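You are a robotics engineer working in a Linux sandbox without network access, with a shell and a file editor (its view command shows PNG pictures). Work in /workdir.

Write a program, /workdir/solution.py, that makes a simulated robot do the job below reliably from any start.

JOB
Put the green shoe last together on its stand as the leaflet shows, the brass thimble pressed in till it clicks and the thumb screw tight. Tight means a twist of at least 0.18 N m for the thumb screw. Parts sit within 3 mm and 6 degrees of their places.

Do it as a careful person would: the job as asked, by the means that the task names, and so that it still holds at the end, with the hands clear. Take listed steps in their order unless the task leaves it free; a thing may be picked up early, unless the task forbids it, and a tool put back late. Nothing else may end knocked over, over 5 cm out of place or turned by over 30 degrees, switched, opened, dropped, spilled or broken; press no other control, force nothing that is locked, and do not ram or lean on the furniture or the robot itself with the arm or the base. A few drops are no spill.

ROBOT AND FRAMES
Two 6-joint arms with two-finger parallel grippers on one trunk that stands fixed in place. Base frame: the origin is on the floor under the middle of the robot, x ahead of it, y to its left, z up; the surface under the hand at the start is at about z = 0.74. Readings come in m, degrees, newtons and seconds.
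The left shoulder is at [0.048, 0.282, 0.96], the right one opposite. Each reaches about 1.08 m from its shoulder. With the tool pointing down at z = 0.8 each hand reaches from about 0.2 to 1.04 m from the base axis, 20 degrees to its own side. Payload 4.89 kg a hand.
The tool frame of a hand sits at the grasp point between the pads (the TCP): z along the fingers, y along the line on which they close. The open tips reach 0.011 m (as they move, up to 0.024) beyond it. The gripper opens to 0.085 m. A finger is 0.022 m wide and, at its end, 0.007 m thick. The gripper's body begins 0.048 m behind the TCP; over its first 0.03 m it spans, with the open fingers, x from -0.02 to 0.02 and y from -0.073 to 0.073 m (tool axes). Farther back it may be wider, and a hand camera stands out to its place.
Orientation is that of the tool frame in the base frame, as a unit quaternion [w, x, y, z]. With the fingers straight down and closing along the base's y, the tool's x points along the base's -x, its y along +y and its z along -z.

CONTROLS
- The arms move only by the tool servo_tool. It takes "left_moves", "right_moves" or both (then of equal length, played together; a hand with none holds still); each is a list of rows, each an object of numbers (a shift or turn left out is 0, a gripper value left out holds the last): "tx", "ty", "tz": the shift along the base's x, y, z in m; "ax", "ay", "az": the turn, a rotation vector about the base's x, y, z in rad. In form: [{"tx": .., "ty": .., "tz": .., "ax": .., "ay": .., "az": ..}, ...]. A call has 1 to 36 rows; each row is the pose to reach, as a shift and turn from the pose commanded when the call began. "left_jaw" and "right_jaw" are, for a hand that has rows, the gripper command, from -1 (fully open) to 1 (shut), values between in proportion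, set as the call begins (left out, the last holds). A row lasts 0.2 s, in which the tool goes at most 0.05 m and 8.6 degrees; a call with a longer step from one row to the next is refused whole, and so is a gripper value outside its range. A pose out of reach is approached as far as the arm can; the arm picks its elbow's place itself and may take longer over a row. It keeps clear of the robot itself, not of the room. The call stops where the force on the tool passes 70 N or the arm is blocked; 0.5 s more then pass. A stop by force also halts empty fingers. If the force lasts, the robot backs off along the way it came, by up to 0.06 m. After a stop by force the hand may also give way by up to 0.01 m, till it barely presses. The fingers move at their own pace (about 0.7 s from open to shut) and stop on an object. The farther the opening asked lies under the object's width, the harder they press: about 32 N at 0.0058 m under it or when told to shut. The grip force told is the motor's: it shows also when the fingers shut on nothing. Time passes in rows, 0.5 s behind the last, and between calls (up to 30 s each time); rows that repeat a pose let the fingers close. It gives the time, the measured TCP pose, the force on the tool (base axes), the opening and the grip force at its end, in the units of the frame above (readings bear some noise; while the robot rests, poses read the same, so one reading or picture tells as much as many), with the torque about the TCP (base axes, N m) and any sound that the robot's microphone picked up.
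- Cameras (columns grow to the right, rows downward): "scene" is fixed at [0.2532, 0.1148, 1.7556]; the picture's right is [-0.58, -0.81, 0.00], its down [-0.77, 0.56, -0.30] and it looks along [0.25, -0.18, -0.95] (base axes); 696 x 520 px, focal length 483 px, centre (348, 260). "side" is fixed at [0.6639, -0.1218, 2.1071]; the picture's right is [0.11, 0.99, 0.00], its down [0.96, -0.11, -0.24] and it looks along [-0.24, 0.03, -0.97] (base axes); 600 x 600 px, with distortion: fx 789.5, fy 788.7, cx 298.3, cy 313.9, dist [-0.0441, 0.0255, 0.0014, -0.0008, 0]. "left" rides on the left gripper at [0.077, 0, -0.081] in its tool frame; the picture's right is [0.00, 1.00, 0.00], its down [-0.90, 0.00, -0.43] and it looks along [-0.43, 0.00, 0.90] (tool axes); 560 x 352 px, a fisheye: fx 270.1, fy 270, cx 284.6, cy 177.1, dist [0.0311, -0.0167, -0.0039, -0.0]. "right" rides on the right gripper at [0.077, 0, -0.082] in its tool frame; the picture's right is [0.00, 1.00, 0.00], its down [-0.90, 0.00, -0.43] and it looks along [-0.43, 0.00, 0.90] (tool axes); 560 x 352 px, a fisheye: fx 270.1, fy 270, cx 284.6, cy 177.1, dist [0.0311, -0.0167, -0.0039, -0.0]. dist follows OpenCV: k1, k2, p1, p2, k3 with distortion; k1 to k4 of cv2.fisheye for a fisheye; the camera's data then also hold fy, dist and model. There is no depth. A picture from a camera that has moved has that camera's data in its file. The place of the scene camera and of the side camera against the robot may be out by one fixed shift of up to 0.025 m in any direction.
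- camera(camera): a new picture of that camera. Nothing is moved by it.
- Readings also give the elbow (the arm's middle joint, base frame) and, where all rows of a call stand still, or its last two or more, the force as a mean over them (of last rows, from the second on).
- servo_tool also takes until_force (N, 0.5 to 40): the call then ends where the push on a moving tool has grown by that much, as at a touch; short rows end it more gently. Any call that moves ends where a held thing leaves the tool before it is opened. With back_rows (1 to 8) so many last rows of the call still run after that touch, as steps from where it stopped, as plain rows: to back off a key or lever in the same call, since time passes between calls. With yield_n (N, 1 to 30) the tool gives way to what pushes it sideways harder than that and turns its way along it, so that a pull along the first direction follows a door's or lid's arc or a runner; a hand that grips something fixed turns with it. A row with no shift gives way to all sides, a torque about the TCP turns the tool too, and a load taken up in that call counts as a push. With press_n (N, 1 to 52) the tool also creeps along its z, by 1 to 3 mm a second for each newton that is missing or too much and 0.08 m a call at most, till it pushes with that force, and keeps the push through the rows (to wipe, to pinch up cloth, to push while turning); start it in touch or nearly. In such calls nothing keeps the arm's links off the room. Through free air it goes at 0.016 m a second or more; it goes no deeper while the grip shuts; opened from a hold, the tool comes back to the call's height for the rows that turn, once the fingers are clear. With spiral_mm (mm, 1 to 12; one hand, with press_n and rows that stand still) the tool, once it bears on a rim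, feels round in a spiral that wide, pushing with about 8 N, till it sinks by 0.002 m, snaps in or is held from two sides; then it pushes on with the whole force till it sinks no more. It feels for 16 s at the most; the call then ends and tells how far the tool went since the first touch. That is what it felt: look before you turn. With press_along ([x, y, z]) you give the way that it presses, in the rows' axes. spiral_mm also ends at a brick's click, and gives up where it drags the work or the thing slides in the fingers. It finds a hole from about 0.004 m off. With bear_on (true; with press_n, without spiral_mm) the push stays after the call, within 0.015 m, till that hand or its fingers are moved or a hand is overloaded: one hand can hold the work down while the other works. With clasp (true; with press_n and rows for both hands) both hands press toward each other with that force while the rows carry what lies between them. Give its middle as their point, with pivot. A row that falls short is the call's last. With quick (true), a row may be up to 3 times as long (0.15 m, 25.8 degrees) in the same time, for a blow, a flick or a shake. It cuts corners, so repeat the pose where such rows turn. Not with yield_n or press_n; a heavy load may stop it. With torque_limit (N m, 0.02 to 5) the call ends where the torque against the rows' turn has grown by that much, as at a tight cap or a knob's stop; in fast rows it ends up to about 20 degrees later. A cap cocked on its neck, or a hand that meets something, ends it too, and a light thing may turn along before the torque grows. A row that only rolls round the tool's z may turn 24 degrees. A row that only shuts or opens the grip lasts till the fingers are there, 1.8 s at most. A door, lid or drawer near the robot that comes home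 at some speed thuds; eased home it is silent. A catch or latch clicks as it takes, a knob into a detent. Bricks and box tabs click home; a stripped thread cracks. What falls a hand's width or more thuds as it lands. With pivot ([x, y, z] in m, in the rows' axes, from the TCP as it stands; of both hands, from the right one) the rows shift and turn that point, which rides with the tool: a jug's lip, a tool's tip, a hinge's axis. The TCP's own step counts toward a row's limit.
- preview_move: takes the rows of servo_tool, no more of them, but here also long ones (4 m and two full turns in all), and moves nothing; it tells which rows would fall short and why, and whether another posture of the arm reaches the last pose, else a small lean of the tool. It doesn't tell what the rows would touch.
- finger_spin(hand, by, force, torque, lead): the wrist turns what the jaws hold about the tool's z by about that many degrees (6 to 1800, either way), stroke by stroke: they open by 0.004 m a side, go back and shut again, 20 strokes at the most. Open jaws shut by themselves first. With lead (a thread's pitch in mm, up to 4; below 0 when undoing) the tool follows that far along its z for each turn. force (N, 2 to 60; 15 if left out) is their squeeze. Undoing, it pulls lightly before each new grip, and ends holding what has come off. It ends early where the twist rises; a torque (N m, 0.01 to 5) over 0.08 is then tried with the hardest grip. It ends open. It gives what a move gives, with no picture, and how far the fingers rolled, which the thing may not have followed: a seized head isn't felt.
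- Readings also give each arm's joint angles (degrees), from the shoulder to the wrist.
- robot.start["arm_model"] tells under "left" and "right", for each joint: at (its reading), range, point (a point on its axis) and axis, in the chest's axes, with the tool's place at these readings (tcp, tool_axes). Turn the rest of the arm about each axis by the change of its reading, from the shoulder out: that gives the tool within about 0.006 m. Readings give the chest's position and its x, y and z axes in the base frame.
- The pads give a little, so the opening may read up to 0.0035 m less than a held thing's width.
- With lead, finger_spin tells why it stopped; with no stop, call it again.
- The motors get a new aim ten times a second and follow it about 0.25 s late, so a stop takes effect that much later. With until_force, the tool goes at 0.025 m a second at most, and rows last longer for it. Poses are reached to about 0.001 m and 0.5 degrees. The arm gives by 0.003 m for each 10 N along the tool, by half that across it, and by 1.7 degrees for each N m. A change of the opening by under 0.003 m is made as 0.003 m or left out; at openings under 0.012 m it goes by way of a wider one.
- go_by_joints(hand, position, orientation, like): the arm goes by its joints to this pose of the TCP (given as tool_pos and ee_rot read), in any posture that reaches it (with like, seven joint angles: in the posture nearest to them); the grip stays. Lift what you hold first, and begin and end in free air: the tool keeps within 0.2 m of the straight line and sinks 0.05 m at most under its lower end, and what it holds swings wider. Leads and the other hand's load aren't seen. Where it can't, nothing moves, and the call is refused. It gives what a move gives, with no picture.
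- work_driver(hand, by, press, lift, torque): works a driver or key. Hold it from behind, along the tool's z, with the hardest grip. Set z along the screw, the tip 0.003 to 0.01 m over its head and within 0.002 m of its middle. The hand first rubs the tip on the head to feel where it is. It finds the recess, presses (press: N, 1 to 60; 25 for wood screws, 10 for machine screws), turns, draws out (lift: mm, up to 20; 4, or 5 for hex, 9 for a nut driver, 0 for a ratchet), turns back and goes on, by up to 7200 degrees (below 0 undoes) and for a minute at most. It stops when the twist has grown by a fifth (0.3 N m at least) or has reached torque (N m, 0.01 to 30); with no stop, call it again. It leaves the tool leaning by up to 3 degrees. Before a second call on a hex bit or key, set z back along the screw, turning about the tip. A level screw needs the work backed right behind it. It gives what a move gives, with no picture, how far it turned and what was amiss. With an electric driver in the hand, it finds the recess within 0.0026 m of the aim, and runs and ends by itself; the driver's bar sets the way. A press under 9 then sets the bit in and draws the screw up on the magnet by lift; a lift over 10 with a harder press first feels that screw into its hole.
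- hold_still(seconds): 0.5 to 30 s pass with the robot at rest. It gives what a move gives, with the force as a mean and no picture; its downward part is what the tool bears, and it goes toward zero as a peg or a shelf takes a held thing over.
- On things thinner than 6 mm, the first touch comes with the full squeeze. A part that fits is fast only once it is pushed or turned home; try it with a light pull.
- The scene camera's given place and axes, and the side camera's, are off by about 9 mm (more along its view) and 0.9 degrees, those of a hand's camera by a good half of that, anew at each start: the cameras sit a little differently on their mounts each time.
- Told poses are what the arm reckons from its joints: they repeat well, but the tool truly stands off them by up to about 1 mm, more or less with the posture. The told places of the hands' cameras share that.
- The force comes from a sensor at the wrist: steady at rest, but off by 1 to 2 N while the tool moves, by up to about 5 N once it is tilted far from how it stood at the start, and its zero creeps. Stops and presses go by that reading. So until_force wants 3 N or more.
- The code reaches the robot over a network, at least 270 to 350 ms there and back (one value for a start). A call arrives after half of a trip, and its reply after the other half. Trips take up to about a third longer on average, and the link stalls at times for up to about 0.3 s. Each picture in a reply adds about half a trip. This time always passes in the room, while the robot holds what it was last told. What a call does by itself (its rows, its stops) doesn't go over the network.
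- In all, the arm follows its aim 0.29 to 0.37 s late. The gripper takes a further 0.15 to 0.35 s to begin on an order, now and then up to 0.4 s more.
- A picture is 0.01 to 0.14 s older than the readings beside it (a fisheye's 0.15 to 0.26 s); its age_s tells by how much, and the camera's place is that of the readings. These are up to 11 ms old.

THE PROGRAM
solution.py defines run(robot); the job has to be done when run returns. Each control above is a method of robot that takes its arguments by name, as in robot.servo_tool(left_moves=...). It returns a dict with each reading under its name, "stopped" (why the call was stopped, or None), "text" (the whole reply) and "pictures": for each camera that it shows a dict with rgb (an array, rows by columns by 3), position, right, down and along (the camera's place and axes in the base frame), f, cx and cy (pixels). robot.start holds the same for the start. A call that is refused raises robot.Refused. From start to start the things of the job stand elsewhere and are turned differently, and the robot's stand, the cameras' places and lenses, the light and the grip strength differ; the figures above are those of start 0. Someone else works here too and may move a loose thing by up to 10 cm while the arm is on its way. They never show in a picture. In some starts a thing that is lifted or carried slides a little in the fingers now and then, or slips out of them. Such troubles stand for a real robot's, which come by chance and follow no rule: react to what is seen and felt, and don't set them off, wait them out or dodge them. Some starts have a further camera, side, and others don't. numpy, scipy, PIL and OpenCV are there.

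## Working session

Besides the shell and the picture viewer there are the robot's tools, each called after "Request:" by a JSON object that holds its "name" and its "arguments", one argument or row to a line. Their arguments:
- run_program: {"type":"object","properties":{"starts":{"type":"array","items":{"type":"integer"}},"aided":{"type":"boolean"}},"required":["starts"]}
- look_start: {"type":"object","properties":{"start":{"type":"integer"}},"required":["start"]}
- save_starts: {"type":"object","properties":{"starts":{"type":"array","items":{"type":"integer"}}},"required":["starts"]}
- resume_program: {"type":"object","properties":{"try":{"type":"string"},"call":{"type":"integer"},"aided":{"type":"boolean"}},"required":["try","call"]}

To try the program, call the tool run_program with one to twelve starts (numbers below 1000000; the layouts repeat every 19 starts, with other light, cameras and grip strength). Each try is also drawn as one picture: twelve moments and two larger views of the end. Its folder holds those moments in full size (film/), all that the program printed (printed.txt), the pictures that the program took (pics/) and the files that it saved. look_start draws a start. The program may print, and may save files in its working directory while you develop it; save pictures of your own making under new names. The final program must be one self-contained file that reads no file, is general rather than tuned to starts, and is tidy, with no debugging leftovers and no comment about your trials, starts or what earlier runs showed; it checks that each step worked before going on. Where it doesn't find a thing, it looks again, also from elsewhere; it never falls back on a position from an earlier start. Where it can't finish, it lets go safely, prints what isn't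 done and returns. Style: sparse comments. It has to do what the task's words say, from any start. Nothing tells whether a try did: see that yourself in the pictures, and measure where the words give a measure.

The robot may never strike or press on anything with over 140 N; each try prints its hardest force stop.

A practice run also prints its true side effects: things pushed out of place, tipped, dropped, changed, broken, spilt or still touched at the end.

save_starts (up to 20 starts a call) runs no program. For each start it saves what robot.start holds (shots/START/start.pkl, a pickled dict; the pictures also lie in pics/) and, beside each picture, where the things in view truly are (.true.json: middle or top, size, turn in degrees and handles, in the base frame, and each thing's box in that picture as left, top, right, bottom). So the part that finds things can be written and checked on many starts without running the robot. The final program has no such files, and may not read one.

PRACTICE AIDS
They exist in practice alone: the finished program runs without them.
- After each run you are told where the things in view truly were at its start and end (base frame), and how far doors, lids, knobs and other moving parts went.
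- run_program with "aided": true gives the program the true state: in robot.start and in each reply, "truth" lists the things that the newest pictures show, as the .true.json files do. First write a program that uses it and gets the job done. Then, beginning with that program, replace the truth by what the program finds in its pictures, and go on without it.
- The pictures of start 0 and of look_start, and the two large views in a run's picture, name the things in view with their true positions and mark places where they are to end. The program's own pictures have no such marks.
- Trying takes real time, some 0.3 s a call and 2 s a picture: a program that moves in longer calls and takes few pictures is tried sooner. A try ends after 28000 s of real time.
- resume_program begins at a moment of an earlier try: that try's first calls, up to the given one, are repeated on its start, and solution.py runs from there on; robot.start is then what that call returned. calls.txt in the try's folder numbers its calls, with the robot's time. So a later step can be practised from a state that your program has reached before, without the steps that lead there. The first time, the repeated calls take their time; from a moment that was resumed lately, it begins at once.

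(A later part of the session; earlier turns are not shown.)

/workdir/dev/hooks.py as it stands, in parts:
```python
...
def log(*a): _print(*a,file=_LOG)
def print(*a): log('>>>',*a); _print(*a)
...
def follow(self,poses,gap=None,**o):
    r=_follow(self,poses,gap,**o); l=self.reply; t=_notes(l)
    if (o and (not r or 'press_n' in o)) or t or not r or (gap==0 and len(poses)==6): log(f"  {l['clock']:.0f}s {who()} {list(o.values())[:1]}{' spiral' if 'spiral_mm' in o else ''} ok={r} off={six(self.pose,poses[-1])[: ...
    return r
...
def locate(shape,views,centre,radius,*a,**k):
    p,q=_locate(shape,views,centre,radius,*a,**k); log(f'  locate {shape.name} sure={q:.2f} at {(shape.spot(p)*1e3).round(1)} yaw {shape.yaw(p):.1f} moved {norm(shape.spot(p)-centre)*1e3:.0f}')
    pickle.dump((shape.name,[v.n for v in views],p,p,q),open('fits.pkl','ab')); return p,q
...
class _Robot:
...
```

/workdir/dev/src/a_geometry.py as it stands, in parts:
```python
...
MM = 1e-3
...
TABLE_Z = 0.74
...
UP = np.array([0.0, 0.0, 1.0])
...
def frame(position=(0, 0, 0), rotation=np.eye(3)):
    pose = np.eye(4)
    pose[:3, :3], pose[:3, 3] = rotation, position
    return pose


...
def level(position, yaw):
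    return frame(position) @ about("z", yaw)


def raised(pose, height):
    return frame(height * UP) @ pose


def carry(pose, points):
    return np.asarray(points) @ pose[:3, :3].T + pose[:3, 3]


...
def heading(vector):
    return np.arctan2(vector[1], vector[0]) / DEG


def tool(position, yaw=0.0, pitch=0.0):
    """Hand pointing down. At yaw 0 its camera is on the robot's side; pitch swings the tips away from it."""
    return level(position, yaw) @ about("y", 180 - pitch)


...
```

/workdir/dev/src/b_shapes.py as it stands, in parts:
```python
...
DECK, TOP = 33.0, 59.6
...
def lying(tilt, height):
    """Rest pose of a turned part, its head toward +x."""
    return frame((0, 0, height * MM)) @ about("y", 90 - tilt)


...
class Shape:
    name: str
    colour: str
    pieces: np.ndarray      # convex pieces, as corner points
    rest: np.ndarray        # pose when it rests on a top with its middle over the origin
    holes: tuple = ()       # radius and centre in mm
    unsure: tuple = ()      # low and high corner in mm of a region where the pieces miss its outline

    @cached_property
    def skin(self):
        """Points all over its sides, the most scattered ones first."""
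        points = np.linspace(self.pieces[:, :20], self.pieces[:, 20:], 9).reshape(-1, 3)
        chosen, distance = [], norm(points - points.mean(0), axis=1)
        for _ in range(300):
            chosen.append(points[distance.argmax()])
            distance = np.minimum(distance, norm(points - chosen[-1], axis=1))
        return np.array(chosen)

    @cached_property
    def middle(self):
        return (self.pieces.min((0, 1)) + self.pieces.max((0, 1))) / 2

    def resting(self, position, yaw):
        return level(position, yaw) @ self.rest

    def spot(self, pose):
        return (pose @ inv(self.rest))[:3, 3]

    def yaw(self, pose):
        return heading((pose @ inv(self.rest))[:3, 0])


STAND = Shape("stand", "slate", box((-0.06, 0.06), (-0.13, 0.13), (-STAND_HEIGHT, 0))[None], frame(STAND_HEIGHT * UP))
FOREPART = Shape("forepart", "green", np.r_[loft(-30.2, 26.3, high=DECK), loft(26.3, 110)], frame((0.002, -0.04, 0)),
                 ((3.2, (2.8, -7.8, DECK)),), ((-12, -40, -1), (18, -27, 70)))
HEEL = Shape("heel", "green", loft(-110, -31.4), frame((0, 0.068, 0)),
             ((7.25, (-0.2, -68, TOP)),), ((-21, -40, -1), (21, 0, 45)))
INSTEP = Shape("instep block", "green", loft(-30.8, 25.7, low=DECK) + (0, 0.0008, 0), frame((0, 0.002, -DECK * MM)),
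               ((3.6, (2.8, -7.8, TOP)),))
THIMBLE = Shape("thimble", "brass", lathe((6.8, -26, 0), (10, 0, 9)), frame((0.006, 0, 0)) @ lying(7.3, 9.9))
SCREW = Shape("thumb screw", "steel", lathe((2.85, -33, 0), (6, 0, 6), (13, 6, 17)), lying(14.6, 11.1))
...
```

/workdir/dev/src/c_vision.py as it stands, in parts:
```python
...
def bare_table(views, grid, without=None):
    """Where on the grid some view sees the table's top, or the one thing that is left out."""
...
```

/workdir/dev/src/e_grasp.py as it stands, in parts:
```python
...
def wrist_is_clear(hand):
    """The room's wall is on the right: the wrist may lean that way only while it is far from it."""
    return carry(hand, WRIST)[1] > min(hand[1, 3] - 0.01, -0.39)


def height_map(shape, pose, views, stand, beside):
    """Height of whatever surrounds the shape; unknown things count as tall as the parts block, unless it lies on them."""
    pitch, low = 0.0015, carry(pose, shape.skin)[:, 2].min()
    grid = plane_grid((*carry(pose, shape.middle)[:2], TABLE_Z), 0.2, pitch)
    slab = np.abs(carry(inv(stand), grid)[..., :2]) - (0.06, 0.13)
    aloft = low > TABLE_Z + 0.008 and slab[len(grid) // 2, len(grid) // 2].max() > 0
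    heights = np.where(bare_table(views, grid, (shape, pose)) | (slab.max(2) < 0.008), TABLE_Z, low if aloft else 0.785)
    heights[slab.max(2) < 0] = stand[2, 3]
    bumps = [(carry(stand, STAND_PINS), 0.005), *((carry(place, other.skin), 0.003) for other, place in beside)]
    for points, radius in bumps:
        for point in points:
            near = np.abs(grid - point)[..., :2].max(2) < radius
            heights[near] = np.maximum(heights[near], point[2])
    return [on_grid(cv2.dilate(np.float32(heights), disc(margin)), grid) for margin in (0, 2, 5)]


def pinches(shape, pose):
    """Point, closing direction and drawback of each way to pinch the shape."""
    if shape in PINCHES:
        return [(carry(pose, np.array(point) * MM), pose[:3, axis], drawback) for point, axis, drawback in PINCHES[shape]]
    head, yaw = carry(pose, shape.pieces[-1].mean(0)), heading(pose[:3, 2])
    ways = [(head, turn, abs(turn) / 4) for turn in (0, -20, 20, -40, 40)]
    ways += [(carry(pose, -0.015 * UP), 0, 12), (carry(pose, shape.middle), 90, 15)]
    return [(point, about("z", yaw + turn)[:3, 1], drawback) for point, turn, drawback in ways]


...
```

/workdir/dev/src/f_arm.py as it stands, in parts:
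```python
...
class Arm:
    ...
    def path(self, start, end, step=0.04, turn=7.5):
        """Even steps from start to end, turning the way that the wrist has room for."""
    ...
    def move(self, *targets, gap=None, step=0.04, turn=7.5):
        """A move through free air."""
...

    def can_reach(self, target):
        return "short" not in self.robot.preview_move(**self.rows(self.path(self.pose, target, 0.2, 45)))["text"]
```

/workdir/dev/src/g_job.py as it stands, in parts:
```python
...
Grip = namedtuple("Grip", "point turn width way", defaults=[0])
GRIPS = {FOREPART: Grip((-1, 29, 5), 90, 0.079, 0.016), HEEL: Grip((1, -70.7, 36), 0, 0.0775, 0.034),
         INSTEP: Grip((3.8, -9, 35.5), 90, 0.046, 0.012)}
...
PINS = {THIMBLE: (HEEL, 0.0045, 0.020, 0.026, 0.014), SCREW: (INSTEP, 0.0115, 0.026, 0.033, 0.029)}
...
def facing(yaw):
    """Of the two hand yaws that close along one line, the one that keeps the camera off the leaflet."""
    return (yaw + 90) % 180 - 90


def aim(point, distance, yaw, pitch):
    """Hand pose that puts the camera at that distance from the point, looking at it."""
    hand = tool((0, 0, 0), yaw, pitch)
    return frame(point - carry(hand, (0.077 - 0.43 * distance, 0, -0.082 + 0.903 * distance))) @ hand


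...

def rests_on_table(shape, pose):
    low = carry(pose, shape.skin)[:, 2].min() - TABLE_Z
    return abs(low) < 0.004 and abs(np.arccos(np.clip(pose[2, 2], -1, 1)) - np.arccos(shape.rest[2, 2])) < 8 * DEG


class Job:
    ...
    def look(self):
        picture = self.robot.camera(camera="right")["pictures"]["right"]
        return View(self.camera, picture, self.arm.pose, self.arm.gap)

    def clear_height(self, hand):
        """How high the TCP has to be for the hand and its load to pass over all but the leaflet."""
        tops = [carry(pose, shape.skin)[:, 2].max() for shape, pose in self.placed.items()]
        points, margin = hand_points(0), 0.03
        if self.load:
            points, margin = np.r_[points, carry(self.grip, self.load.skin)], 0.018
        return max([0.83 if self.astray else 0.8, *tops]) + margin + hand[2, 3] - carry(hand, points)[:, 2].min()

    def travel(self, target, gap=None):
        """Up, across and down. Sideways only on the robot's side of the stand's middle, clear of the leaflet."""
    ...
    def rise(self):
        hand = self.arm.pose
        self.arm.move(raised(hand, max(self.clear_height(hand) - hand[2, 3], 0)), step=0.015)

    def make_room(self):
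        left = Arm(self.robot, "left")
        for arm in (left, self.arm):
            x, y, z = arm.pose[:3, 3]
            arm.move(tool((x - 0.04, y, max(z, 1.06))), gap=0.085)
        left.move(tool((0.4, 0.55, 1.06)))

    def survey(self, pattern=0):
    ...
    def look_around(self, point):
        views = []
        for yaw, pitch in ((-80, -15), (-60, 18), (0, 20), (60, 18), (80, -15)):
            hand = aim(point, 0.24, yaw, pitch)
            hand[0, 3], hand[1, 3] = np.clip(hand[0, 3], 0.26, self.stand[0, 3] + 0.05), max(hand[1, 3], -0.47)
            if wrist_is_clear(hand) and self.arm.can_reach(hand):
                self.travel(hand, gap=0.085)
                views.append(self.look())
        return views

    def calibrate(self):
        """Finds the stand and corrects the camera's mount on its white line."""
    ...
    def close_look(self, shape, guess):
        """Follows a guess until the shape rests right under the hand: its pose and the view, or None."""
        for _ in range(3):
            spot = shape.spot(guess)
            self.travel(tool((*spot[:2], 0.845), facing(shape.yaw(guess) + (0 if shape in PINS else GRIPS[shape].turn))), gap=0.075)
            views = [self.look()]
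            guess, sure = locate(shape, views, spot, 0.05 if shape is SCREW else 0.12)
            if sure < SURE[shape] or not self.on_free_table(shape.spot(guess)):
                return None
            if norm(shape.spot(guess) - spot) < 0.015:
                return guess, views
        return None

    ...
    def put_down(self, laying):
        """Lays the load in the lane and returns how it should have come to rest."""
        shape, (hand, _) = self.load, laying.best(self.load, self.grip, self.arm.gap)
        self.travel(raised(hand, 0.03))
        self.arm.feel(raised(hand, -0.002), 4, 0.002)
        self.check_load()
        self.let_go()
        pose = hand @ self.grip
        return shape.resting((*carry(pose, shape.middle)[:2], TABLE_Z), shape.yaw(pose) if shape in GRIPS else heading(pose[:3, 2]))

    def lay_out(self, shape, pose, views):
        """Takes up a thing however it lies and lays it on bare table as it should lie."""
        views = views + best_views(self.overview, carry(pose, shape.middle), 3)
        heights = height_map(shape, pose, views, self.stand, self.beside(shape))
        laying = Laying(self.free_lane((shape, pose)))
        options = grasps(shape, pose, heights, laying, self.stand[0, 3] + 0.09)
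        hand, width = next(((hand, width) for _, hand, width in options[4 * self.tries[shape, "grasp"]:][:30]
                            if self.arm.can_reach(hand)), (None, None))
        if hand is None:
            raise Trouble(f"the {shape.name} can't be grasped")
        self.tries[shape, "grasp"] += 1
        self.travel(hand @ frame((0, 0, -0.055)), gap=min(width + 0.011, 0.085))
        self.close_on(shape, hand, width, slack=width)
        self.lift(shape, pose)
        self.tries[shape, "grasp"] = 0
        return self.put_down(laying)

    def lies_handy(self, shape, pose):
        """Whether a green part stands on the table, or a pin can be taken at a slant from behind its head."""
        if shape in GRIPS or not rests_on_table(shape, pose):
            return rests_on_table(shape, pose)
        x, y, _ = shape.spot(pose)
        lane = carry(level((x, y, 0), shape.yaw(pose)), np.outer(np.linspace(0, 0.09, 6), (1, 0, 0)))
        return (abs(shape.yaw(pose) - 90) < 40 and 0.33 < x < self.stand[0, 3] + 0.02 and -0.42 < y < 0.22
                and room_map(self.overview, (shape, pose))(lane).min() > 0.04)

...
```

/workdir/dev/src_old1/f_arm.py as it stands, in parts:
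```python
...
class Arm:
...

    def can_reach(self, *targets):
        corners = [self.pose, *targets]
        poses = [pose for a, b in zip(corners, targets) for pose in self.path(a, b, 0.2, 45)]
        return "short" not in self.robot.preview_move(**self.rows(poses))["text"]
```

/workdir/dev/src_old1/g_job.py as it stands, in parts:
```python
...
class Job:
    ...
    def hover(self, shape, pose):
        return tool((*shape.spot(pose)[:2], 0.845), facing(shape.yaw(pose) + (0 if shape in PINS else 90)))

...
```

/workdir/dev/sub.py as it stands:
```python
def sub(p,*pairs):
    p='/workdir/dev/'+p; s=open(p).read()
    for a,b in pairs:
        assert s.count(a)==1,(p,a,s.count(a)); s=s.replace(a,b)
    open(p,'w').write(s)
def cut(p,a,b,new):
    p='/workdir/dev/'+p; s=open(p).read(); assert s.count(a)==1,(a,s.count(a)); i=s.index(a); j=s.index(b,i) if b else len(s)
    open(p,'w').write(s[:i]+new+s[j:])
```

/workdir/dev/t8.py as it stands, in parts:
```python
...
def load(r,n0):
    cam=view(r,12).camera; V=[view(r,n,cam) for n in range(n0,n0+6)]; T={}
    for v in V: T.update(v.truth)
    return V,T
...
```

Request:
{"name": "run_program", "arguments": {
  "starts": [10],
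  "aided": true
}}

```text
start 10: the program ran to its end; ended at 146 s after 396 calls; force stops 0; side effects: none; picture: runs/019_start10/film.png
truly, at the start (base frame, m): last stand middle [0.483, -0.05, 0.757], turned 159.0 degrees; last forepart middle [0.34, -0.291, 0.762], turned 55.0 degrees; last heel middle [0.352, 0.142, 0.77], turned -93.0 degrees; instep block middle [0.484, 0.183, 0.753], turned 85.0 degrees; last thimble middle [0.379, 0.252, 0.752], turned 27.0 degrees; thumb screw middle [0.249, 0.057, 0.749], turned 176.0 degrees; toe cap middle [0.52, 0.348, 0.757], turned -87.0 degrees; leaflet middle [0.734, 0.57, 0.873], turned -90.0 degrees; side panel middle [0.447, 0.3, 0.757], turned -87.0 degrees; side panel middle [0.443, 0.388, 0.757], turned 93.0 degrees; leaflet middle [0.702, 0.08, 0.873], turned -90.0 degrees; overlay board middle [0.433, 0.344, 0.748], turned -87.0 degrees; eyestay middle [0.388, 0.341, 0.757], turned 3.0 degrees; parts block middle [0.33, -0.04, 0.761], turned -90.0 degrees; eyestay middle [0.338, 0.339, 0.757], turned 3.0 degrees; stitching pallet middle [0.44, 0.57, 0.752], turned -90.0 degrees
truly, at the end (base frame, m): last stand middle [0.483, -0.05, 0.757], turned 159.0 degrees; last forepart middle [0.34, -0.291, 0.762], turned 55.0 degrees; last heel middle [0.352, 0.142, 0.77], turned -93.0 degrees; instep block middle [0.484, 0.183, 0.753], turned 85.0 degrees; last thimble middle [0.379, 0.252, 0.752], turned 27.0 degrees; thumb screw middle [0.249, 0.057, 0.749], turned 176.0 degrees; parts block middle [0.33, -0.04, 0.761], turned -90.0 degrees; leaflet middle [0.702, 0.08, 0.873], turned -90.0 degrees; stitching pallet middle [0.44, 0.57, 0.752], turned -90.0 degrees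; clamp button middle [0.28, 0.51, 0.746], turned -90.0 degrees; side panel middle [0.443, 0.388, 0.757], turned 93.0 degrees; side panel middle [0.447, 0.3, 0.757], turned -87.0 degrees; eyestay middle [0.388, 0.341, 0.757], turned 3.0 degrees; eyestay middle [0.338, 0.339, 0.757], turned 3.0 degrees; overlay board middle [0.433, 0.344, 0.748], turned -87.0 degrees; toe cap middle [0.52, 0.348, 0.757], turned -87.0 degrees
```

```bash
cd /workdir; cat runs/019_start10/log.txt | cut -c1-400
```

```text
upright yaw0
0.22 .......XXXXXX
0.26 ........XXXXX
0.3 ..........XXX
0.34 ............X
0.38 ............X
0.44 ...........XX
upright yaw90
0.22 XXXXXXXXXXXXX
0.26 ........XXXXX
0.3 ..........XXX
0.34 ............X
0.38 ............X
0.44 ...........XX
upright yaw-90
0.22 XXXXXXXXXXXXX
0.26 ........XXXXX
0.3 ..........XXX
0.34 ............X
0.38 ............X
0.44 ...........XX
wrist right 30
0.22 XXXXXXXXXXXXX
0.26 X.........XXX
0.3 ............X
0.34 .............
0.38 .............
0.44 .............
wrist ahead 20
0.22 ........XXXXX
0.26 ........XXX.X
0.3 ............X
0.34 ...........XX
0.38 ...........XX
0.44 ..........XXX
every row is in reach
right hand would fall short: row 1 (row 1: the arm would meet the other arm; short by 0.038 m and 0.0 degrees; no clear posture reaches the last pose from here; it does with the tool turned by [0.0, 15.0, 0.0] degrees about the base axes)
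```

```bash
cd /workdir/dev; cp -r src src_old2; python - <<'P'
from sub import *
sub('src/b_shapes.py',
("    rest: np.ndarray        # pose when it rests on a top with its middle over the origin\n","    lie: np.ndarray         # pose when it rests on a top at z = 0\n"),
('''    def resting(self, position, yaw):
        return level(position, yaw) @ self.rest

    def spot(self, pose):
        return (pose @ inv(self.rest))[:3, 3]

    def yaw(self, pose):
        return heading((pose @ inv(self.rest))[:3, 0])
''','''    @cached_property
    def rest(self):
        return frame(carry(self.lie, self.middle) * (-1, -1, 0)) @ self.lie

    def resting(self, position, yaw):
        return level(position, yaw) @ self.rest

    def spot(self, pose):
        return np.r_[carry(pose, self.middle)[:2], TABLE_Z]

    def yaw(self, pose):
        return heading(pose[:3, self.lie[0, :3].argmax()])
'''),
("frame((0.002, -0.04, 0))","frame()"),("frame((0, 0.068, 0))","frame()"),("frame((0, 0.002, -DECK * MM))","frame(-DECK * MM * UP)"),
("frame((0.006, 0, 0)) @ lying(7.3, 9.9)","lying(7.3, 9.9)"))
sub('src/e_grasp.py',
("    heights = np.where(bare_table(views, grid, (shape, pose)) | (slab.max(2) < 0.008), TABLE_Z, low if aloft else 0.785)\n",
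"""    bare = bare_table(views, grid, (shape, pose))
    before_edge = np.maximum.accumulate(bare.mean(1))[:, None] < 0.2
    heights = np.where(bare | before_edge | (slab.max(2) < 0.008), TABLE_Z, low if aloft else 0.785)
"""),
("""    ways += [(carry(pose, -0.015 * UP), 0, 12), (carry(pose, shape.middle), 90, 15)]
""","""    ways += [(carry(pose, -0.015 * UP), 0, 12), (carry(pose, shape.middle), 90, 15 if shape is THIMBLE else 40)]
"""))
sub('src/g_job.py',
("Grip((-1, 29, 5), 90, 0.079, 0.016)","Grip((-1.3, 32.5, 6), 90, 0.080, 0.016)"),
("left.move(tool((0.4, 0.55, 1.06)))","left.move(tool((0.36, 0.62, 1.14)))"),
("""        hand = self.arm.pose
        self.arm.move(raised(hand, max(self.clear_height(hand) - hand[2, 3], 0)), step=0.015)
""","""        hand = self.arm.pose
        top = raised(hand, max(self.clear_height(hand) - hand[2, 3], 0))
        self.arm.follow(self.arm.path(hand, top, 0.015) + [top])
"""),
("""            hand = aim(point, 0.24, yaw, pitch)
            hand[0, 3], hand[1, 3] = np.clip(hand[0, 3], 0.26, self.stand[0, 3] + 0.05), max(hand[1, 3], -0.47)
            if wrist_is_clear(hand) and self.arm.can_reach(hand):
                self.travel(hand, gap=0.085)
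                views.append(self.look())
""","""            for hand in (aim(point, 0.24, yaw, pitch), aim(point, 0.24, yaw, 0)):
                hand[:2, 3] = np.clip(hand[:2, 3], (0.28, -0.47), (self.stand[0, 3] + 0.05, 0.3))
                if wrist_is_clear(hand) and self.arm.can_reach(hand):
                    self.travel(hand, gap=0.085)
                    views.append(self.look())
                    break
"""),
("""            spot = shape.spot(guess)
            self.travel(tool((*spot[:2], 0.845), facing(shape.yaw(guess) + (0 if shape in PINS else GRIPS[shape].turn))), gap=0.075)
""","""            spot = shape.spot(guess)
            if not self.arm.can_reach(hover(shape, guess)):
                return None
            self.travel(hover(shape, guess), gap=0.075)
"""),
("""def rests_on_table(""","""def hover(shape, pose):
    return tool((*shape.spot(pose)[:2], 0.845), facing(shape.yaw(pose) + (GRIPS[shape].turn if shape in GRIPS else 0)))


def rests_on_table("""),
("""        pose = hand @ self.grip
        return shape.resting((*carry(pose, shape.middle)[:2], TABLE_Z), shape.yaw(pose) if shape in GRIPS else heading(pose[:3, 2]))
""","""        return shape.resting(shape.spot(hand @ self.grip), shape.yaw(hand @ self.grip))
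"""),
("""                            if self.arm.can_reach(hand)), (None, None))""","""                            if self.arm.can_reach(hand @ frame((0, 0, -0.055)), hand)), (None, None))"""),
("""        if shape in GRIPS or not rests_on_table(shape, pose):
            return rests_on_table(shape, pose)
""","""        if shape in GRIPS or not rests_on_table(shape, pose):
            return rests_on_table(shape, pose) and self.arm.can_reach(hover(shape, pose))
"""))
sub('src/f_arm.py',
("""    def can_reach(self, target):
        return "short" not in self.robot.preview_move(**self.rows(self.path(self.pose, target, 0.2, 45)))["text"]
""","""    def can_reach(self, *targets):
        rows = self.rows([*self.path(self.pose, targets[0], 0.2, 45), *targets[1:]])
        return "short" not in self.robot.preview_move(**rows)["text"]
"""))
P
cat > r3.py <<'E'
def run(robot):
    job=Job(_Robot(robot)); job.make_room(); job.survey(); job.calibrate()
    T={t['name']:t for v in job.overview for t in v.truth}
    t=T['thumb screw']; p=np.r_[t['centre'][:2],TABLE_Z]; rng=np.random.default_rng(int(p[0]*1e4))
    views=job.look_around(p+np.r_[rng.normal(size=2)*0.004,0]); log('around',len(views))
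    t=([x for x in views[-1].truth if x['name']=='thumb screw'] or [t])[0]; p=np.r_[t['centre'][:2],TABLE_Z]
    pose,sure=locate(SCREW,views,p,0.03)
    for turn,off in ((0,0),(15,0.015)):
        h=hover(SCREW,SCREW.resting(p+np.r_[rng.normal(size=2)*off,0],SCREW.yaw(pose)+turn))
        if h[0,3]<job.stand[0,3]+0.14 and job.arm.can_reach(h): job.travel(h,gap=0.075); job.look()
    if abs(p[0]-0.249)<0.002:
      job.travel(tool((0.45,0.0,0.95)))
      for x in (0.24,0.27,0.30,0.34):
        log(x,''.join('.' if job.arm.can_reach(tool((x,y,0.86))) else 'X' for y in np.arange(0.1,0.46,0.05)))
E
./mk.sh dev/hooks.py dev/r3.py; python - <<'P'
import pickle
d=pickle.load(open('/workdir/runs/018_start3/v000.pkl','rb')); print([t for t in d['truth'] if 'screw' in t['name']])
P
```

```text
1446 solution.py
[{'name': 'thumb screw', 'centre': [0.677, 0.006, 0.749], 'size': [0.026, 0.026, 0.05], 'yaw': -18.0, 'tilt': 76, 'foot_top_z': [0.727, 0.77]}]
```

Request:
{"name": "run_program", "arguments": {
  "starts": [38,39,40,41,42,43,44,45,46,47,48,49],
  "aided": true
}}

```text
start 38: the program ran to its end; ended at 87 s after 49 calls; force stops 0; side effects: none; picture: runs/020_start38/film.png
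truly, at the start (base frame, m): last stand middle [0.543, -0.075, 0.757], turned 170.0 degrees; last forepart middle [0.394, -0.321, 0.762], turned 54.0 degrees; last heel middle [0.381, 0.085, 0.77], turned 62.0 degrees; instep block middle [0.343, 0.189, 0.753], turned -136.0 degrees; last thimble middle [0.33, -0.127, 0.749], turned -171.0 degrees; thumb screw middle [0.482, 0.125, 0.749], turned -180.0 degrees; side panel middle [0.507, 0.286, 0.757], turned -90.0 degrees; toe cap middle [0.582, 0.33, 0.757], turned -90.0 degrees; eyestay middle [0.45, 0.33, 0.757], turned 0.0 degrees; overlay board middle [0.495, 0.33, 0.748], turned -90.0 degrees; side panel middle [0.507, 0.374, 0.757], turned 90.0 degrees; eyestay middle [0.4, 0.33, 0.757], turned 0.0 degrees; leaflet middle [0.763, -0.047, 0.873], turned -93.0 degrees; parts block middle [0.38, -0.04, 0.761], turned -90.0 degrees
truly, at the end (base frame, m): last stand middle [0.543, -0.075, 0.757], turned 170.0 degrees; last forepart middle [0.394, -0.321, 0.762], turned 54.0 degrees; last heel middle [0.381, 0.085, 0.77], turned 62.0 degrees; instep block middle [0.343, 0.189, 0.753], turned -136.0 degrees; last thimble middle [0.33, -0.127, 0.749], turned -171.0 degrees; thumb screw middle [0.482, 0.125, 0.749], turned -180.0 degrees; side panel middle [0.507, 0.286, 0.757], turned -90.0 degrees; parts block middle [0.38, -0.04, 0.761], turned -90.0 degrees; eyestay middle [0.45, 0.33, 0.757], turned 0.0 degrees; overlay board middle [0.495, 0.33, 0.748], turned -90.0 degrees; toe cap middle [0.582, 0.33, 0.757], turned -90.0 degrees; eyestay middle [0.4, 0.33, 0.757], turned 0.0 degrees; side panel middle [0.507, 0.374, 0.757], turned 90.0 degrees; leaflet middle [0.763, -0.047, 0.873], turned -93.0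 degrees; clamp button middle [0.33, 0.51, 0.746], turned -90.0 degrees; stitching pallet middle [0.49, 0.57, 0.752], turned -90.0 degrees

start 39: the program ran to its end; ended at 90 s after 50 calls; force stops 0; side effects: none; picture: runs/020_start39/film.png
truly, at the start (base frame, m): last stand middle [0.475, -0.09, 0.757], turned -180.0 degrees; last forepart middle [0.386, -0.363, 0.762], turned 38.0 degrees; last heel middle [0.291, 0.109, 0.77], turned 10.0 degrees; instep block middle [0.5, 0.122, 0.753], turned -55.0 degrees; last thimble middle [0.383, 0.07, 0.749], turned -151.0 degrees; thumb screw middle [0.26, -0.055, 0.749], turned 148.0 degrees; leaflet middle [0.662, -0.12, 0.873], turned -92.0 degrees; toe cap middle [0.532, 0.28, 0.757], turned -90.0 degrees; side panel middle [0.457, 0.236, 0.757], turned -90.0 degrees; side panel middle [0.457, 0.324, 0.757], turned 90.0 degrees; overlay board middle [0.445, 0.28, 0.748], turned -90.0 degrees; eyestay middle [0.4, 0.28, 0.757], turned 0.0 degrees; leaflet middle [0.733, 0.52, 0.873], turned -90.0 degrees; eyestay middle [0.35, 0.28, 0.757], turned 0.0 degrees; stitching pallet middle [0.44, 0.52, 0.752], turned -90.0 degrees
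truly, at the end (base frame, m): last stand middle [0.475, -0.09, 0.757], turned -180.0 degrees; last forepart middle [0.386, -0.363, 0.762], turned 38.0 degrees; last heel middle [0.291, 0.109, 0.77], turned 10.0 degrees; instep block middle [0.5, 0.122, 0.753], turned -55.0 degrees; last thimble middle [0.383, 0.07, 0.749], turned -151.0 degrees; thumb screw middle [0.26, -0.055, 0.749], turned 148.0 degrees; parts block middle [0.33, -0.09, 0.761], turned -90.0 degrees; side panel middle [0.457, 0.236, 0.757], turned -90.0 degrees; eyestay middle [0.35, 0.28, 0.757], turned 0.0 degrees; eyestay middle [0.4, 0.28, 0.757], turned 0.0 degrees; leaflet middle [0.662, -0.12, 0.873], turned -92.0 degrees; overlay board middle [0.445, 0.28, 0.748], turned -90.0 degrees; stitching pallet middle [0.44, 0.52, 0.752], turned -90.0 degrees; mesh vamp middle [0.44, 0.77, 0.759], turned -90.0 degrees; toe cap middle [0.532, 0.28, 0.757], turned -90.0 degrees; side panel middle [0.457, 0.324, 0.757], turned 90.0 degrees

start 40: the program ran to its end; ended at 87 s after 50 calls; force stops 0; side effects: none; picture: runs/020_start40/film.png
truly, at the start (base frame, m): last stand middle [0.469, -0.046, 0.757], turned -177.0 degrees; last forepart middle [0.403, -0.276, 0.762], turned -101.0 degrees; last heel middle [0.31, 0.095, 0.77], turned -112.0 degrees; instep block middle [0.486, 0.153, 0.753], turned -18.0 degrees; last thimble middle [0.239, -0.019, 0.749], turned 157.0 degrees; thumb screw middle [0.294, -0.182, 0.749], turned -98.0 degrees; toe cap middle [0.532, 0.33, 0.757], turned -90.0 degrees; side panel middle [0.457, 0.286, 0.757], turned -90.0 degrees; side panel middle [0.457, 0.374, 0.757], turned 90.0 degrees; overlay board middle [0.445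, 0.33, 0.748], turned -90.0 degrees; leaflet middle [0.734, 0.57, 0.873], turned -90.0 degrees; leaflet middle [0.734, -0.04, 0.873], turned -90.0 degrees; eyestay middle [0.4, 0.33, 0.757], turned 0.0 degrees; eyestay middle [0.35, 0.33, 0.757], turned 0.0 degrees; stitching pallet middle [0.44, 0.57, 0.752], turned -90.0 degrees
truly, at the end (base frame, m): last stand middle [0.469, -0.046, 0.757], turned -177.0 degrees; last forepart middle [0.403, -0.276, 0.762], turned -101.0 degrees; last heel middle [0.31, 0.095, 0.77], turned -112.0 degrees; instep block middle [0.486, 0.153, 0.753], turned -18.0 degrees; last thimble middle [0.239, -0.019, 0.749], turned 157.0 degrees; thumb screw middle [0.294, -0.182, 0.749], turned -98.0 degrees; parts block middle [0.33, -0.04, 0.761], turned -90.0 degrees; stitching pallet middle [0.44, 0.57, 0.752], turned -90.0 degrees; mesh vamp middle [0.44, 0.82, 0.759], turned -90.0 degrees; vamp rest middle [0.435, 0.82, 0.748], turned -90.0 degrees

start 41: the program ran to its end; ended at 91 s after 49 calls; force stops 0; side effects: none; picture: runs/020_start41/film.png
truly, at the start (base frame, m): last stand middle [0.565, -0.12, 0.757], turned -179.0 degrees; last forepart middle [0.632, -0.389, 0.762], turned 65.0 degrees; last heel middle [0.436, -0.008, 0.77], turned -32.0 degrees; instep block middle [0.666, 0.087, 0.753], turned -115.0 degrees; last thimble middle [0.475, -0.084, 0.749], turned -17.0 degrees; thumb screw middle [0.677, 0.006, 0.749], turned -18.0 degrees; toe cap middle [0.632, 0.23, 0.757], turned -90.0 degrees; side panel middle [0.557, 0.186, 0.757], turned -90.0 degrees; side panel middle [0.557, 0.274, 0.757], turned 90.0 degrees; overlay board middle [0.545, 0.23, 0.748], turned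 -90.0 degrees; eyestay middle [0.5, 0.23, 0.757], turned 0.0 degrees; eyestay middle [0.45, 0.23, 0.757], turned 0.0 degrees; leaflet middle [0.834, 0.47, 0.873], turned -90.0 degrees; stitching pallet middle [0.54, 0.47, 0.752], turned -90.0 degrees; leaflet middle [0.834, -0.14, 0.873], turned -90.0 degrees; clamp button middle [0.38, 0.41, 0.746], turned -90.0 degrees
truly, at the end (base frame, m): last stand middle [0.565, -0.12, 0.757], turned -179.0 degrees; last forepart middle [0.632, -0.389, 0.762], turned 65.0 degrees; last heel middle [0.436, -0.008, 0.77], turned -32.0 degrees; instep block middle [0.666, 0.087, 0.753], turned -115.0 degrees; last thimble middle [0.475, -0.084, 0.749], turned -17.0 degrees; thumb screw middle [0.677, 0.006, 0.749], turned -18.0 degrees; side panel middle [0.557, 0.186, 0.757], turned -90.0 degrees; toe cap middle [0.632, 0.23, 0.757], turned -90.0 degrees; overlay board middle [0.545, 0.23, 0.748], turned -90.0 degrees; leaflet middle [0.834, -0.14, 0.873], turned -90.0 degrees; eyestay middle [0.5, 0.23, 0.757], turned 0.0 degrees; side panel middle [0.557, 0.274, 0.757], turned 90.0 degrees; parts block middle [0.43, -0.14, 0.761], turned -90.0 degrees; eyestay middle [0.45, 0.23, 0.757], turned 0.0 degrees; mesh vamp middle [0.54, 0.72, 0.759], turned -90.0 degrees; vamp rest middle [0.535, 0.72, 0.748], turned -90.0 degrees

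start 42: the program ran to its end; ended at 88 s after 50 calls; force stops 0; side effects: none; picture: runs/020_start42/film.png
truly, at the start (base frame, m): last stand middle [0.501, -0.04, 0.757], turned 179.0 degrees; last forepart middle [0.467, -0.363, 0.762], turned 99.0 degrees; last heel middle [0.382, 0.1, 0.77], turned -13.0 degrees; instep block middle [0.598, 0.178, 0.753], turned 163.0 degrees; last thimble middle [0.629, 0.022, 0.749], turned -22.0 degrees; thumb screw middle [0.294, 0.115, 0.749], turned -146.0 degrees; toe cap middle [0.582, 0.33, 0.757], turned -90.0 degrees; side panel middle [0.507, 0.286, 0.757], turned -90.0 degrees; side panel middle [0.507, 0.374, 0.757], turned 90.0 degrees; overlay board middle [0.495, 0.33, 0.748], turned -90.0 degrees; eyestay middle [0.45, 0.33, 0.757], turned 0.0 degrees; eyestay middle [0.4, 0.33, 0.757], turned 0.0 degrees; leaflet middle [0.784, 0.57, 0.873], turned -90.0 degrees; leaflet middle [0.784, -0.04, 0.873], turned -90.0 degrees; stitching pallet middle [0.49, 0.57, 0.752], turned -90.0 degrees; clamp button middle [0.33, 0.51, 0.746], turned -90.0 degrees
truly, at the end (base frame, m): last stand middle [0.501, -0.04, 0.757], turned 179.0 degrees; last forepart middle [0.467, -0.363, 0.762], turned 99.0 degrees; last heel middle [0.382, 0.1, 0.77], turned -13.0 degrees; instep block middle [0.598, 0.178, 0.753], turned 163.0 degrees; last thimble middle [0.629, 0.022, 0.749], turned -22.0 degrees; thumb screw middle [0.294, 0.115, 0.749], turned -146.0 degrees; parts block middle [0.38, -0.04, 0.761], turned -90.0 degrees; eyestay middle [0.4, 0.33, 0.757], turned 0.0 degrees; eyestay middle [0.45, 0.33, 0.757], turned 0.0 degrees; side panel middle [0.507, 0.286, 0.757], turned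 -90.0 degrees; overlay board middle [0.495, 0.33, 0.748], turned -90.0 degrees; side panel middle [0.507, 0.374, 0.757], turned 90.0 degrees; toe cap middle [0.582, 0.33, 0.757], turned -90.0 degrees; clamp button middle [0.33, 0.51, 0.746], turned -90.0 degrees; stitching pallet middle [0.49, 0.57, 0.752], turned -90.0 degrees

start 43: the program ran to its end; ended at 88 s after 50 calls; force stops 0; side effects: none; picture: runs/020_start43/film.png
truly, at the start (base frame, m): last stand middle [0.563, -0.067, 0.757], turned -166.0 degrees; last forepart middle [0.508, -0.307, 0.762], turned 33.0 degrees; last heel middle [0.37, 0.127, 0.77], turned -147.0 degrees; instep block middle [0.366, -0.143, 0.753], turned 171.0 degrees; last thimble middle [0.476, 0.113, 0.749], turned -112.0 degrees; thumb screw middle [0.32, 0.014, 0.749], turned -167.0 degrees; toe cap middle [0.582, 0.33, 0.757], turned -90.0 degrees; side panel middle [0.507, 0.286, 0.757], turned -90.0 degrees; side panel middle [0.507, 0.374, 0.757], turned 90.0 degrees; overlay board middle [0.495, 0.33, 0.748], turned -90.0 degrees; eyestay middle [0.45, 0.33, 0.757], turned 0.0 degrees; eyestay middle [0.4, 0.33, 0.757], turned 0.0 degrees; leaflet middle [0.774, -0.042, 0.873], turned -89.0 degrees; leaflet middle [0.784, 0.57, 0.873], turned -90.0 degrees; parts block middle [0.38, -0.04, 0.761], turned -90.0 degrees; stitching pallet middle [0.49, 0.57, 0.752], turned -90.0 degrees
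truly, at the end (base frame, m): last stand middle [0.563, -0.067, 0.757], turned -166.0 degrees; last forepart middle [0.508, -0.307, 0.762], turned 33.0 degrees; last heel middle [0.37, 0.127, 0.77], turned -147.0 degrees; instep block middle [0.366, -0.143, 0.753], turned 171.0 degrees; last thimble middle [0.476, 0.113, 0.749], turned -112.0 degrees; thumb screw middle [0.32, 0.014, 0.749], turned -167.0 degrees; parts block middle [0.38, -0.04, 0.761], turned -90.0 degrees; eyestay middle [0.4, 0.33, 0.757], turned 0.0 degrees; side panel middle [0.507, 0.286, 0.757], turned -90.0 degrees; eyestay middle [0.45, 0.33, 0.757], turned 0.0 degrees; overlay board middle [0.495, 0.33, 0.748], turned -90.0 degrees; clamp button middle [0.33, 0.51, 0.746], turned -90.0 degrees; stitching pallet middle [0.49, 0.57, 0.752], turned -90.0 degrees; side panel middle [0.507, 0.374, 0.757], turned 90.0 degrees; toe cap middle [0.582, 0.33, 0.757], turned -90.0 degrees

start 44: the program ran to its end; ended at 85 s after 49 calls; force stops 0; side effects: none; picture: runs/020_start44/film.png
truly, at the start (base frame, m): last stand middle [0.542, -0.031, 0.757], turned 15.0 degrees; last forepart middle [0.42, -0.299, 0.762], turned -89.0 degrees; last heel middle [0.393, 0.17, 0.77], turned -104.0 degrees; instep block middle [0.694, 0.193, 0.753], turned 26.0 degrees; last thimble middle [0.394, -0.165, 0.749], turned 178.0 degrees; thumb screw middle [0.391, -0.198, 0.749], turned 101.0 degrees; side panel middle [0.507, 0.286, 0.757], turned -90.0 degrees; leaflet middle [0.76, -0.145, 0.873], turned -94.0 degrees; eyestay middle [0.45, 0.33, 0.757], turned 0.0 degrees; toe cap middle [0.582, 0.33, 0.757], turned -90.0 degrees; overlay board middle [0.495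, 0.33, 0.748], turned -90.0 degrees; side panel middle [0.507, 0.374, 0.757], turned 90.0 degrees; eyestay middle [0.4, 0.33, 0.757], turned 0.0 degrees; parts block middle [0.371, -0.072, 0.761], turned -53.0 degrees; clamp button middle [0.33, 0.51, 0.746], turned -90.0 degrees; stitching pallet middle [0.49, 0.57, 0.752], turned -90.0 degrees
truly, at the end (base frame, m): last stand middle [0.542, -0.031, 0.757], turned 15.0 degrees; last forepart middle [0.42, -0.299, 0.762], turned -89.0 degrees; last heel middle [0.393, 0.17, 0.77], turned -104.0 degrees; instep block middle [0.694, 0.193, 0.753], turned 26.0 degrees; last thimble middle [0.394, -0.165, 0.749], turned 178.0 degrees; thumb screw middle [0.391, -0.198, 0.749], turned 101.0 degrees; parts block middle [0.371, -0.072, 0.761], turned -53.0 degrees; leaflet middle [0.76, -0.145, 0.873], turned -94.0 degrees; clamp button middle [0.33, 0.51, 0.746], turned -90.0 degrees; stitching pallet middle [0.49, 0.57, 0.752], turned -90.0 degrees

start 45: the program ran to its end; ended at 85 s after 50 calls; force stops 0; side effects: none; picture: runs/020_start45/film.png
truly, at the start (base frame, m): last stand middle [0.505, -0.006, 0.757], turned -170.0 degrees; last forepart middle [0.472, -0.299, 0.762], turned 131.0 degrees; last heel middle [0.299, 0.167, 0.77], turned 152.0 degrees; instep block middle [0.515, 0.191, 0.753], turned 73.0 degrees; last thimble middle [0.328, 0.017, 0.749], turned 2.0 degrees; thumb screw middle [0.274, -0.196, 0.749], turned 166.0 degrees; leaflet middle [0.713, -0.015, 0.873], turned -86.0 degrees; toe cap middle [0.532, 0.33, 0.757], turned -90.0 degrees; side panel middle [0.457, 0.374, 0.757], turned 90.0 degrees; side panel middle [0.457, 0.286, 0.757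], turned -90.0 degrees; overlay board middle [0.445, 0.33, 0.748], turned -90.0 degrees; leaflet middle [0.733, 0.57, 0.873], turned -90.0 degrees; eyestay middle [0.4, 0.33, 0.757], turned 0.0 degrees; eyestay middle [0.35, 0.33, 0.757], turned 0.0 degrees; parts block middle [0.3, -0.03, 0.761], turned -73.0 degrees; stitching pallet middle [0.44, 0.57, 0.752], turned -90.0 degrees
truly, at the end (base frame, m): last stand middle [0.505, -0.006, 0.757], turned -170.0 degrees; last forepart middle [0.472, -0.299, 0.762], turned 131.0 degrees; last heel middle [0.299, 0.167, 0.77], turned 152.0 degrees; instep block middle [0.515, 0.191, 0.753], turned 73.0 degrees; last thimble middle [0.328, 0.017, 0.749], turned 2.0 degrees; thumb screw middle [0.274, -0.196, 0.749], turned 166.0 degrees; parts block middle [0.3, -0.03, 0.761], turned -73.0 degrees; stitching pallet middle [0.44, 0.57, 0.752], turned -90.0 degrees; clamp button middle [0.28, 0.51, 0.746], turned -90.0 degrees; mesh vamp middle [0.44, 0.82, 0.759], turned -90.0 degrees

start 46: the program ran to its end; ended at 87 s after 49 calls; force stops 0; side effects: none; picture: runs/020_start46/film.png
truly, at the start (base frame, m): last stand middle [0.542, -0.053, 0.757], turned 179.0 degrees; last forepart middle [0.457, -0.374, 0.762], turned -93.0 degrees; last heel middle [0.415, 0.102, 0.77], turned 157.0 degrees; instep block middle [0.542, 0.17, 0.753], turned 116.0 degrees; last thimble middle [0.513, -0.243, 0.749], turned -14.0 degrees; thumb screw middle [0.436, -0.021, 0.749], turned -43.0 degrees; side panel middle [0.507, 0.286, 0.757], turned -90.0 degrees; parts block middle [0.38, -0.04, 0.761], turned -90.0 degrees; leaflet middle [0.753, -0.128, 0.873], turned -94.0 degrees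; toe cap middle [0.582, 0.33, 0.757], turned -90.0 degrees; eyestay middle [0.45, 0.33, 0.757], turned 0.0 degrees; overlay board middle [0.495, 0.33, 0.748], turned -90.0 degrees; eyestay middle [0.4, 0.33, 0.757], turned 0.0 degrees; side panel middle [0.507, 0.374, 0.757], turned 90.0 degrees
truly, at the end (base frame, m): last stand middle [0.542, -0.053, 0.757], turned 179.0 degrees; last forepart middle [0.457, -0.374, 0.762], turned -93.0 degrees; last heel middle [0.415, 0.102, 0.77], turned 157.0 degrees; instep block middle [0.542, 0.17, 0.753], turned 116.0 degrees; last thimble middle [0.513, -0.243, 0.749], turned -14.0 degrees; thumb screw middle [0.436, -0.021, 0.749], turned -43.0 degrees; parts block middle [0.38, -0.04, 0.761], turned -90.0 degrees; leaflet middle [0.753, -0.128, 0.873], turned -94.0 degrees; side panel middle [0.507, 0.286, 0.757], turned -90.0 degrees; eyestay middle [0.45, 0.33, 0.757], turned 0.0 degrees; eyestay middle [0.4, 0.33, 0.757], turned 0.0 degrees; overlay board middle [0.495, 0.33, 0.748], turned -90.0 degrees; toe cap middle [0.582, 0.33, 0.757], turned -90.0 degrees; side panel middle [0.507, 0.374, 0.757], turned 90.0 degrees; clamp button middle [0.33, 0.51, 0.746], turned -90.0 degrees; stitching pallet middle [0.49, 0.57, 0.752], turned -90.0 degrees

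start 47: the program ran to its end; ended at 91 s after 50 calls; force stops 0; side effects: none; picture: runs/020_start47/film.png
truly, at the start (base frame, m): last stand middle [0.566, -0.155, 0.757], turned 173.0 degrees; last forepart middle [0.442, -0.432, 0.762], turned 133.0 degrees; last heel middle [0.371, 0.068, 0.77], turned -58.0 degrees; instep block middle [0.528, 0.072, 0.753], turned -174.0 degrees; last thimble middle [0.411, -0.048, 0.749], turned -143.0 degrees; thumb screw middle [0.305, -0.026, 0.749], turned 178.0 degrees; toe cap middle [0.582, 0.23, 0.757], turned -90.0 degrees; side panel middle [0.507, 0.186, 0.757], turned -90.0 degrees; leaflet middle [0.778, -0.11, 0.873], turned -88.0 degrees; side panel middle [0.507, 0.274, 0.757], turned 90.0 degrees; overlay board middle [0.495, 0.23, 0.748], turned -90.0 degrees; eyestay middle [0.45, 0.23, 0.757], turned 0.0 degrees; eyestay middle [0.4, 0.23, 0.757], turned 0.0 degrees; leaflet middle [0.784, 0.47, 0.873], turned -90.0 degrees; parts block middle [0.38, -0.14, 0.761], turned -90.0 degrees
truly, at the end (base frame, m): last stand middle [0.566, -0.155, 0.757], turned 173.0 degrees; last forepart middle [0.442, -0.432, 0.762], turned 133.0 degrees; last heel middle [0.371, 0.068, 0.77], turned -58.0 degrees; instep block middle [0.528, 0.072, 0.753], turned -174.0 degrees; last thimble middle [0.411, -0.048, 0.749], turned -143.0 degrees; thumb screw middle [0.305, -0.026, 0.749], turned 178.0 degrees; parts block middle [0.38, -0.14, 0.761], turned -90.0 degrees; eyestay middle [0.4, 0.23, 0.757], turned 0.0 degrees; side panel middle [0.507, 0.186, 0.757], turned -90.0 degrees; eyestay middle [0.45, 0.23, 0.757], turned 0.0 degrees; overlay board middle [0.495, 0.23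, 0.748], turned -90.0 degrees; side panel middle [0.507, 0.274, 0.757], turned 90.0 degrees; toe cap middle [0.582, 0.23, 0.757], turned -90.0 degrees; mesh vamp middle [0.49, 0.72, 0.759], turned -90.0 degrees; vamp rest middle [0.485, 0.72, 0.748], turned -90.0 degrees; clamp button middle [0.33, 0.41, 0.746], turned -90.0 degrees

start 48: the program ran to its end; ended at 93 s after 82 calls; force stops 0; side effects: none; picture: runs/020_start48/film.png
truly, at the start (base frame, m): last stand middle [0.483, -0.05, 0.757], turned 159.0 degrees; last forepart middle [0.34, -0.291, 0.762], turned 55.0 degrees; last heel middle [0.352, 0.142, 0.77], turned -93.0 degrees; instep block middle [0.484, 0.183, 0.753], turned 85.0 degrees; last thimble middle [0.379, 0.252, 0.752], turned 27.0 degrees; thumb screw middle [0.249, 0.057, 0.749], turned 176.0 degrees; toe cap middle [0.52, 0.348, 0.757], turned -87.0 degrees; side panel middle [0.447, 0.3, 0.757], turned -87.0 degrees; side panel middle [0.443, 0.388, 0.757], turned 93.0 degrees; overlay board middle [0.433, 0.344, 0.748], turned -87.0 degrees; leaflet middle [0.702, 0.08, 0.873], turned -90.0 degrees; leaflet middle [0.734, 0.57, 0.873], turned -90.0 degrees; eyestay middle [0.388, 0.341, 0.757], turned 3.0 degrees; eyestay middle [0.338, 0.339, 0.757], turned 3.0 degrees; stitching pallet middle [0.44, 0.57, 0.752], turned -90.0 degrees; parts block middle [0.33, -0.04, 0.761], turned -90.0 degrees
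truly, at the end (base frame, m): last stand middle [0.483, -0.05, 0.757], turned 159.0 degrees; last forepart middle [0.34, -0.291, 0.762], turned 55.0 degrees; last heel middle [0.352, 0.142, 0.77], turned -93.0 degrees; instep block middle [0.484, 0.183, 0.753], turned 85.0 degrees; last thimble middle [0.379, 0.252, 0.752], turned 27.0 degrees; thumb screw middle [0.249, 0.057, 0.749], turned 176.0 degrees; parts block middle [0.33, -0.04, 0.761], turned -90.0 degrees; leaflet middle [0.702, 0.08, 0.873], turned -90.0 degrees; side panel middle [0.447, 0.3, 0.757], turned -87.0 degrees; eyestay middle [0.388, 0.341, 0.757], turned 3.0 degrees; overlay board middle [0.433, 0.344, 0.748], turned -87.0 degrees; toe cap middle [0.52, 0.348, 0.757], turned -87.0 degrees; stitching pallet middle [0.44, 0.57, 0.752], turned -90.0 degrees; eyestay middle [0.338, 0.339, 0.757], turned 3.0 degrees; clamp button middle [0.28, 0.51, 0.746], turned -90.0 degrees; side panel middle [0.443, 0.388, 0.757], turned 93.0 degrees

start 49: the program ran to its end; ended at 85 s after 50 calls; force stops 0; side effects: none; picture: runs/020_start49/film.png
truly, at the start (base frame, m): last stand middle [0.475, -0.09, 0.757], turned -180.0 degrees; last forepart middle [0.447, -0.348, 0.762], turned -56.0 degrees; last heel middle [0.341, 0.093, 0.77], turned -74.0 degrees; instep block middle [0.494, 0.104, 0.753], turned 56.0 degrees; last thimble middle [0.297, 0.012, 0.749], turned -117.0 degrees; thumb screw middle [0.279, -0.176, 0.749], turned 102.0 degrees; toe cap middle [0.532, 0.28, 0.757], turned -90.0 degrees; side panel middle [0.457, 0.236, 0.757], turned -90.0 degrees; side panel middle [0.457, 0.324, 0.757], turned 90.0 degrees; leaflet middle [0.733,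 0.52, 0.873], turned -90.0 degrees; overlay board middle [0.445, 0.28, 0.748], turned -90.0 degrees; eyestay middle [0.4, 0.28, 0.757], turned 0.0 degrees; leaflet middle [0.719, -0.093, 0.873], turned -91.0 degrees; eyestay middle [0.35, 0.28, 0.757], turned 0.0 degrees; stitching pallet middle [0.44, 0.52, 0.752], turned -90.0 degrees
truly, at the end (base frame, m): last stand middle [0.475, -0.09, 0.757], turned -180.0 degrees; last forepart middle [0.447, -0.348, 0.762], turned -56.0 degrees; last heel middle [0.341, 0.093, 0.77], turned -74.0 degrees; instep block middle [0.494, 0.104, 0.753], turned 56.0 degrees; last thimble middle [0.297, 0.012, 0.749], turned -117.0 degrees; thumb screw middle [0.279, -0.176, 0.749], turned 102.0 degrees; parts block middle [0.33, -0.09, 0.761], turned -90.0 degrees; stitching pallet middle [0.44, 0.52, 0.752], turned -90.0 degrees; mesh vamp middle [0.44, 0.77, 0.759], turned -90.0 degrees; vamp rest middle [0.435, 0.77, 0.748], turned -90.0 degrees; clamp button middle [0.28, 0.46, 0.746], turned -90.0 degrees
```

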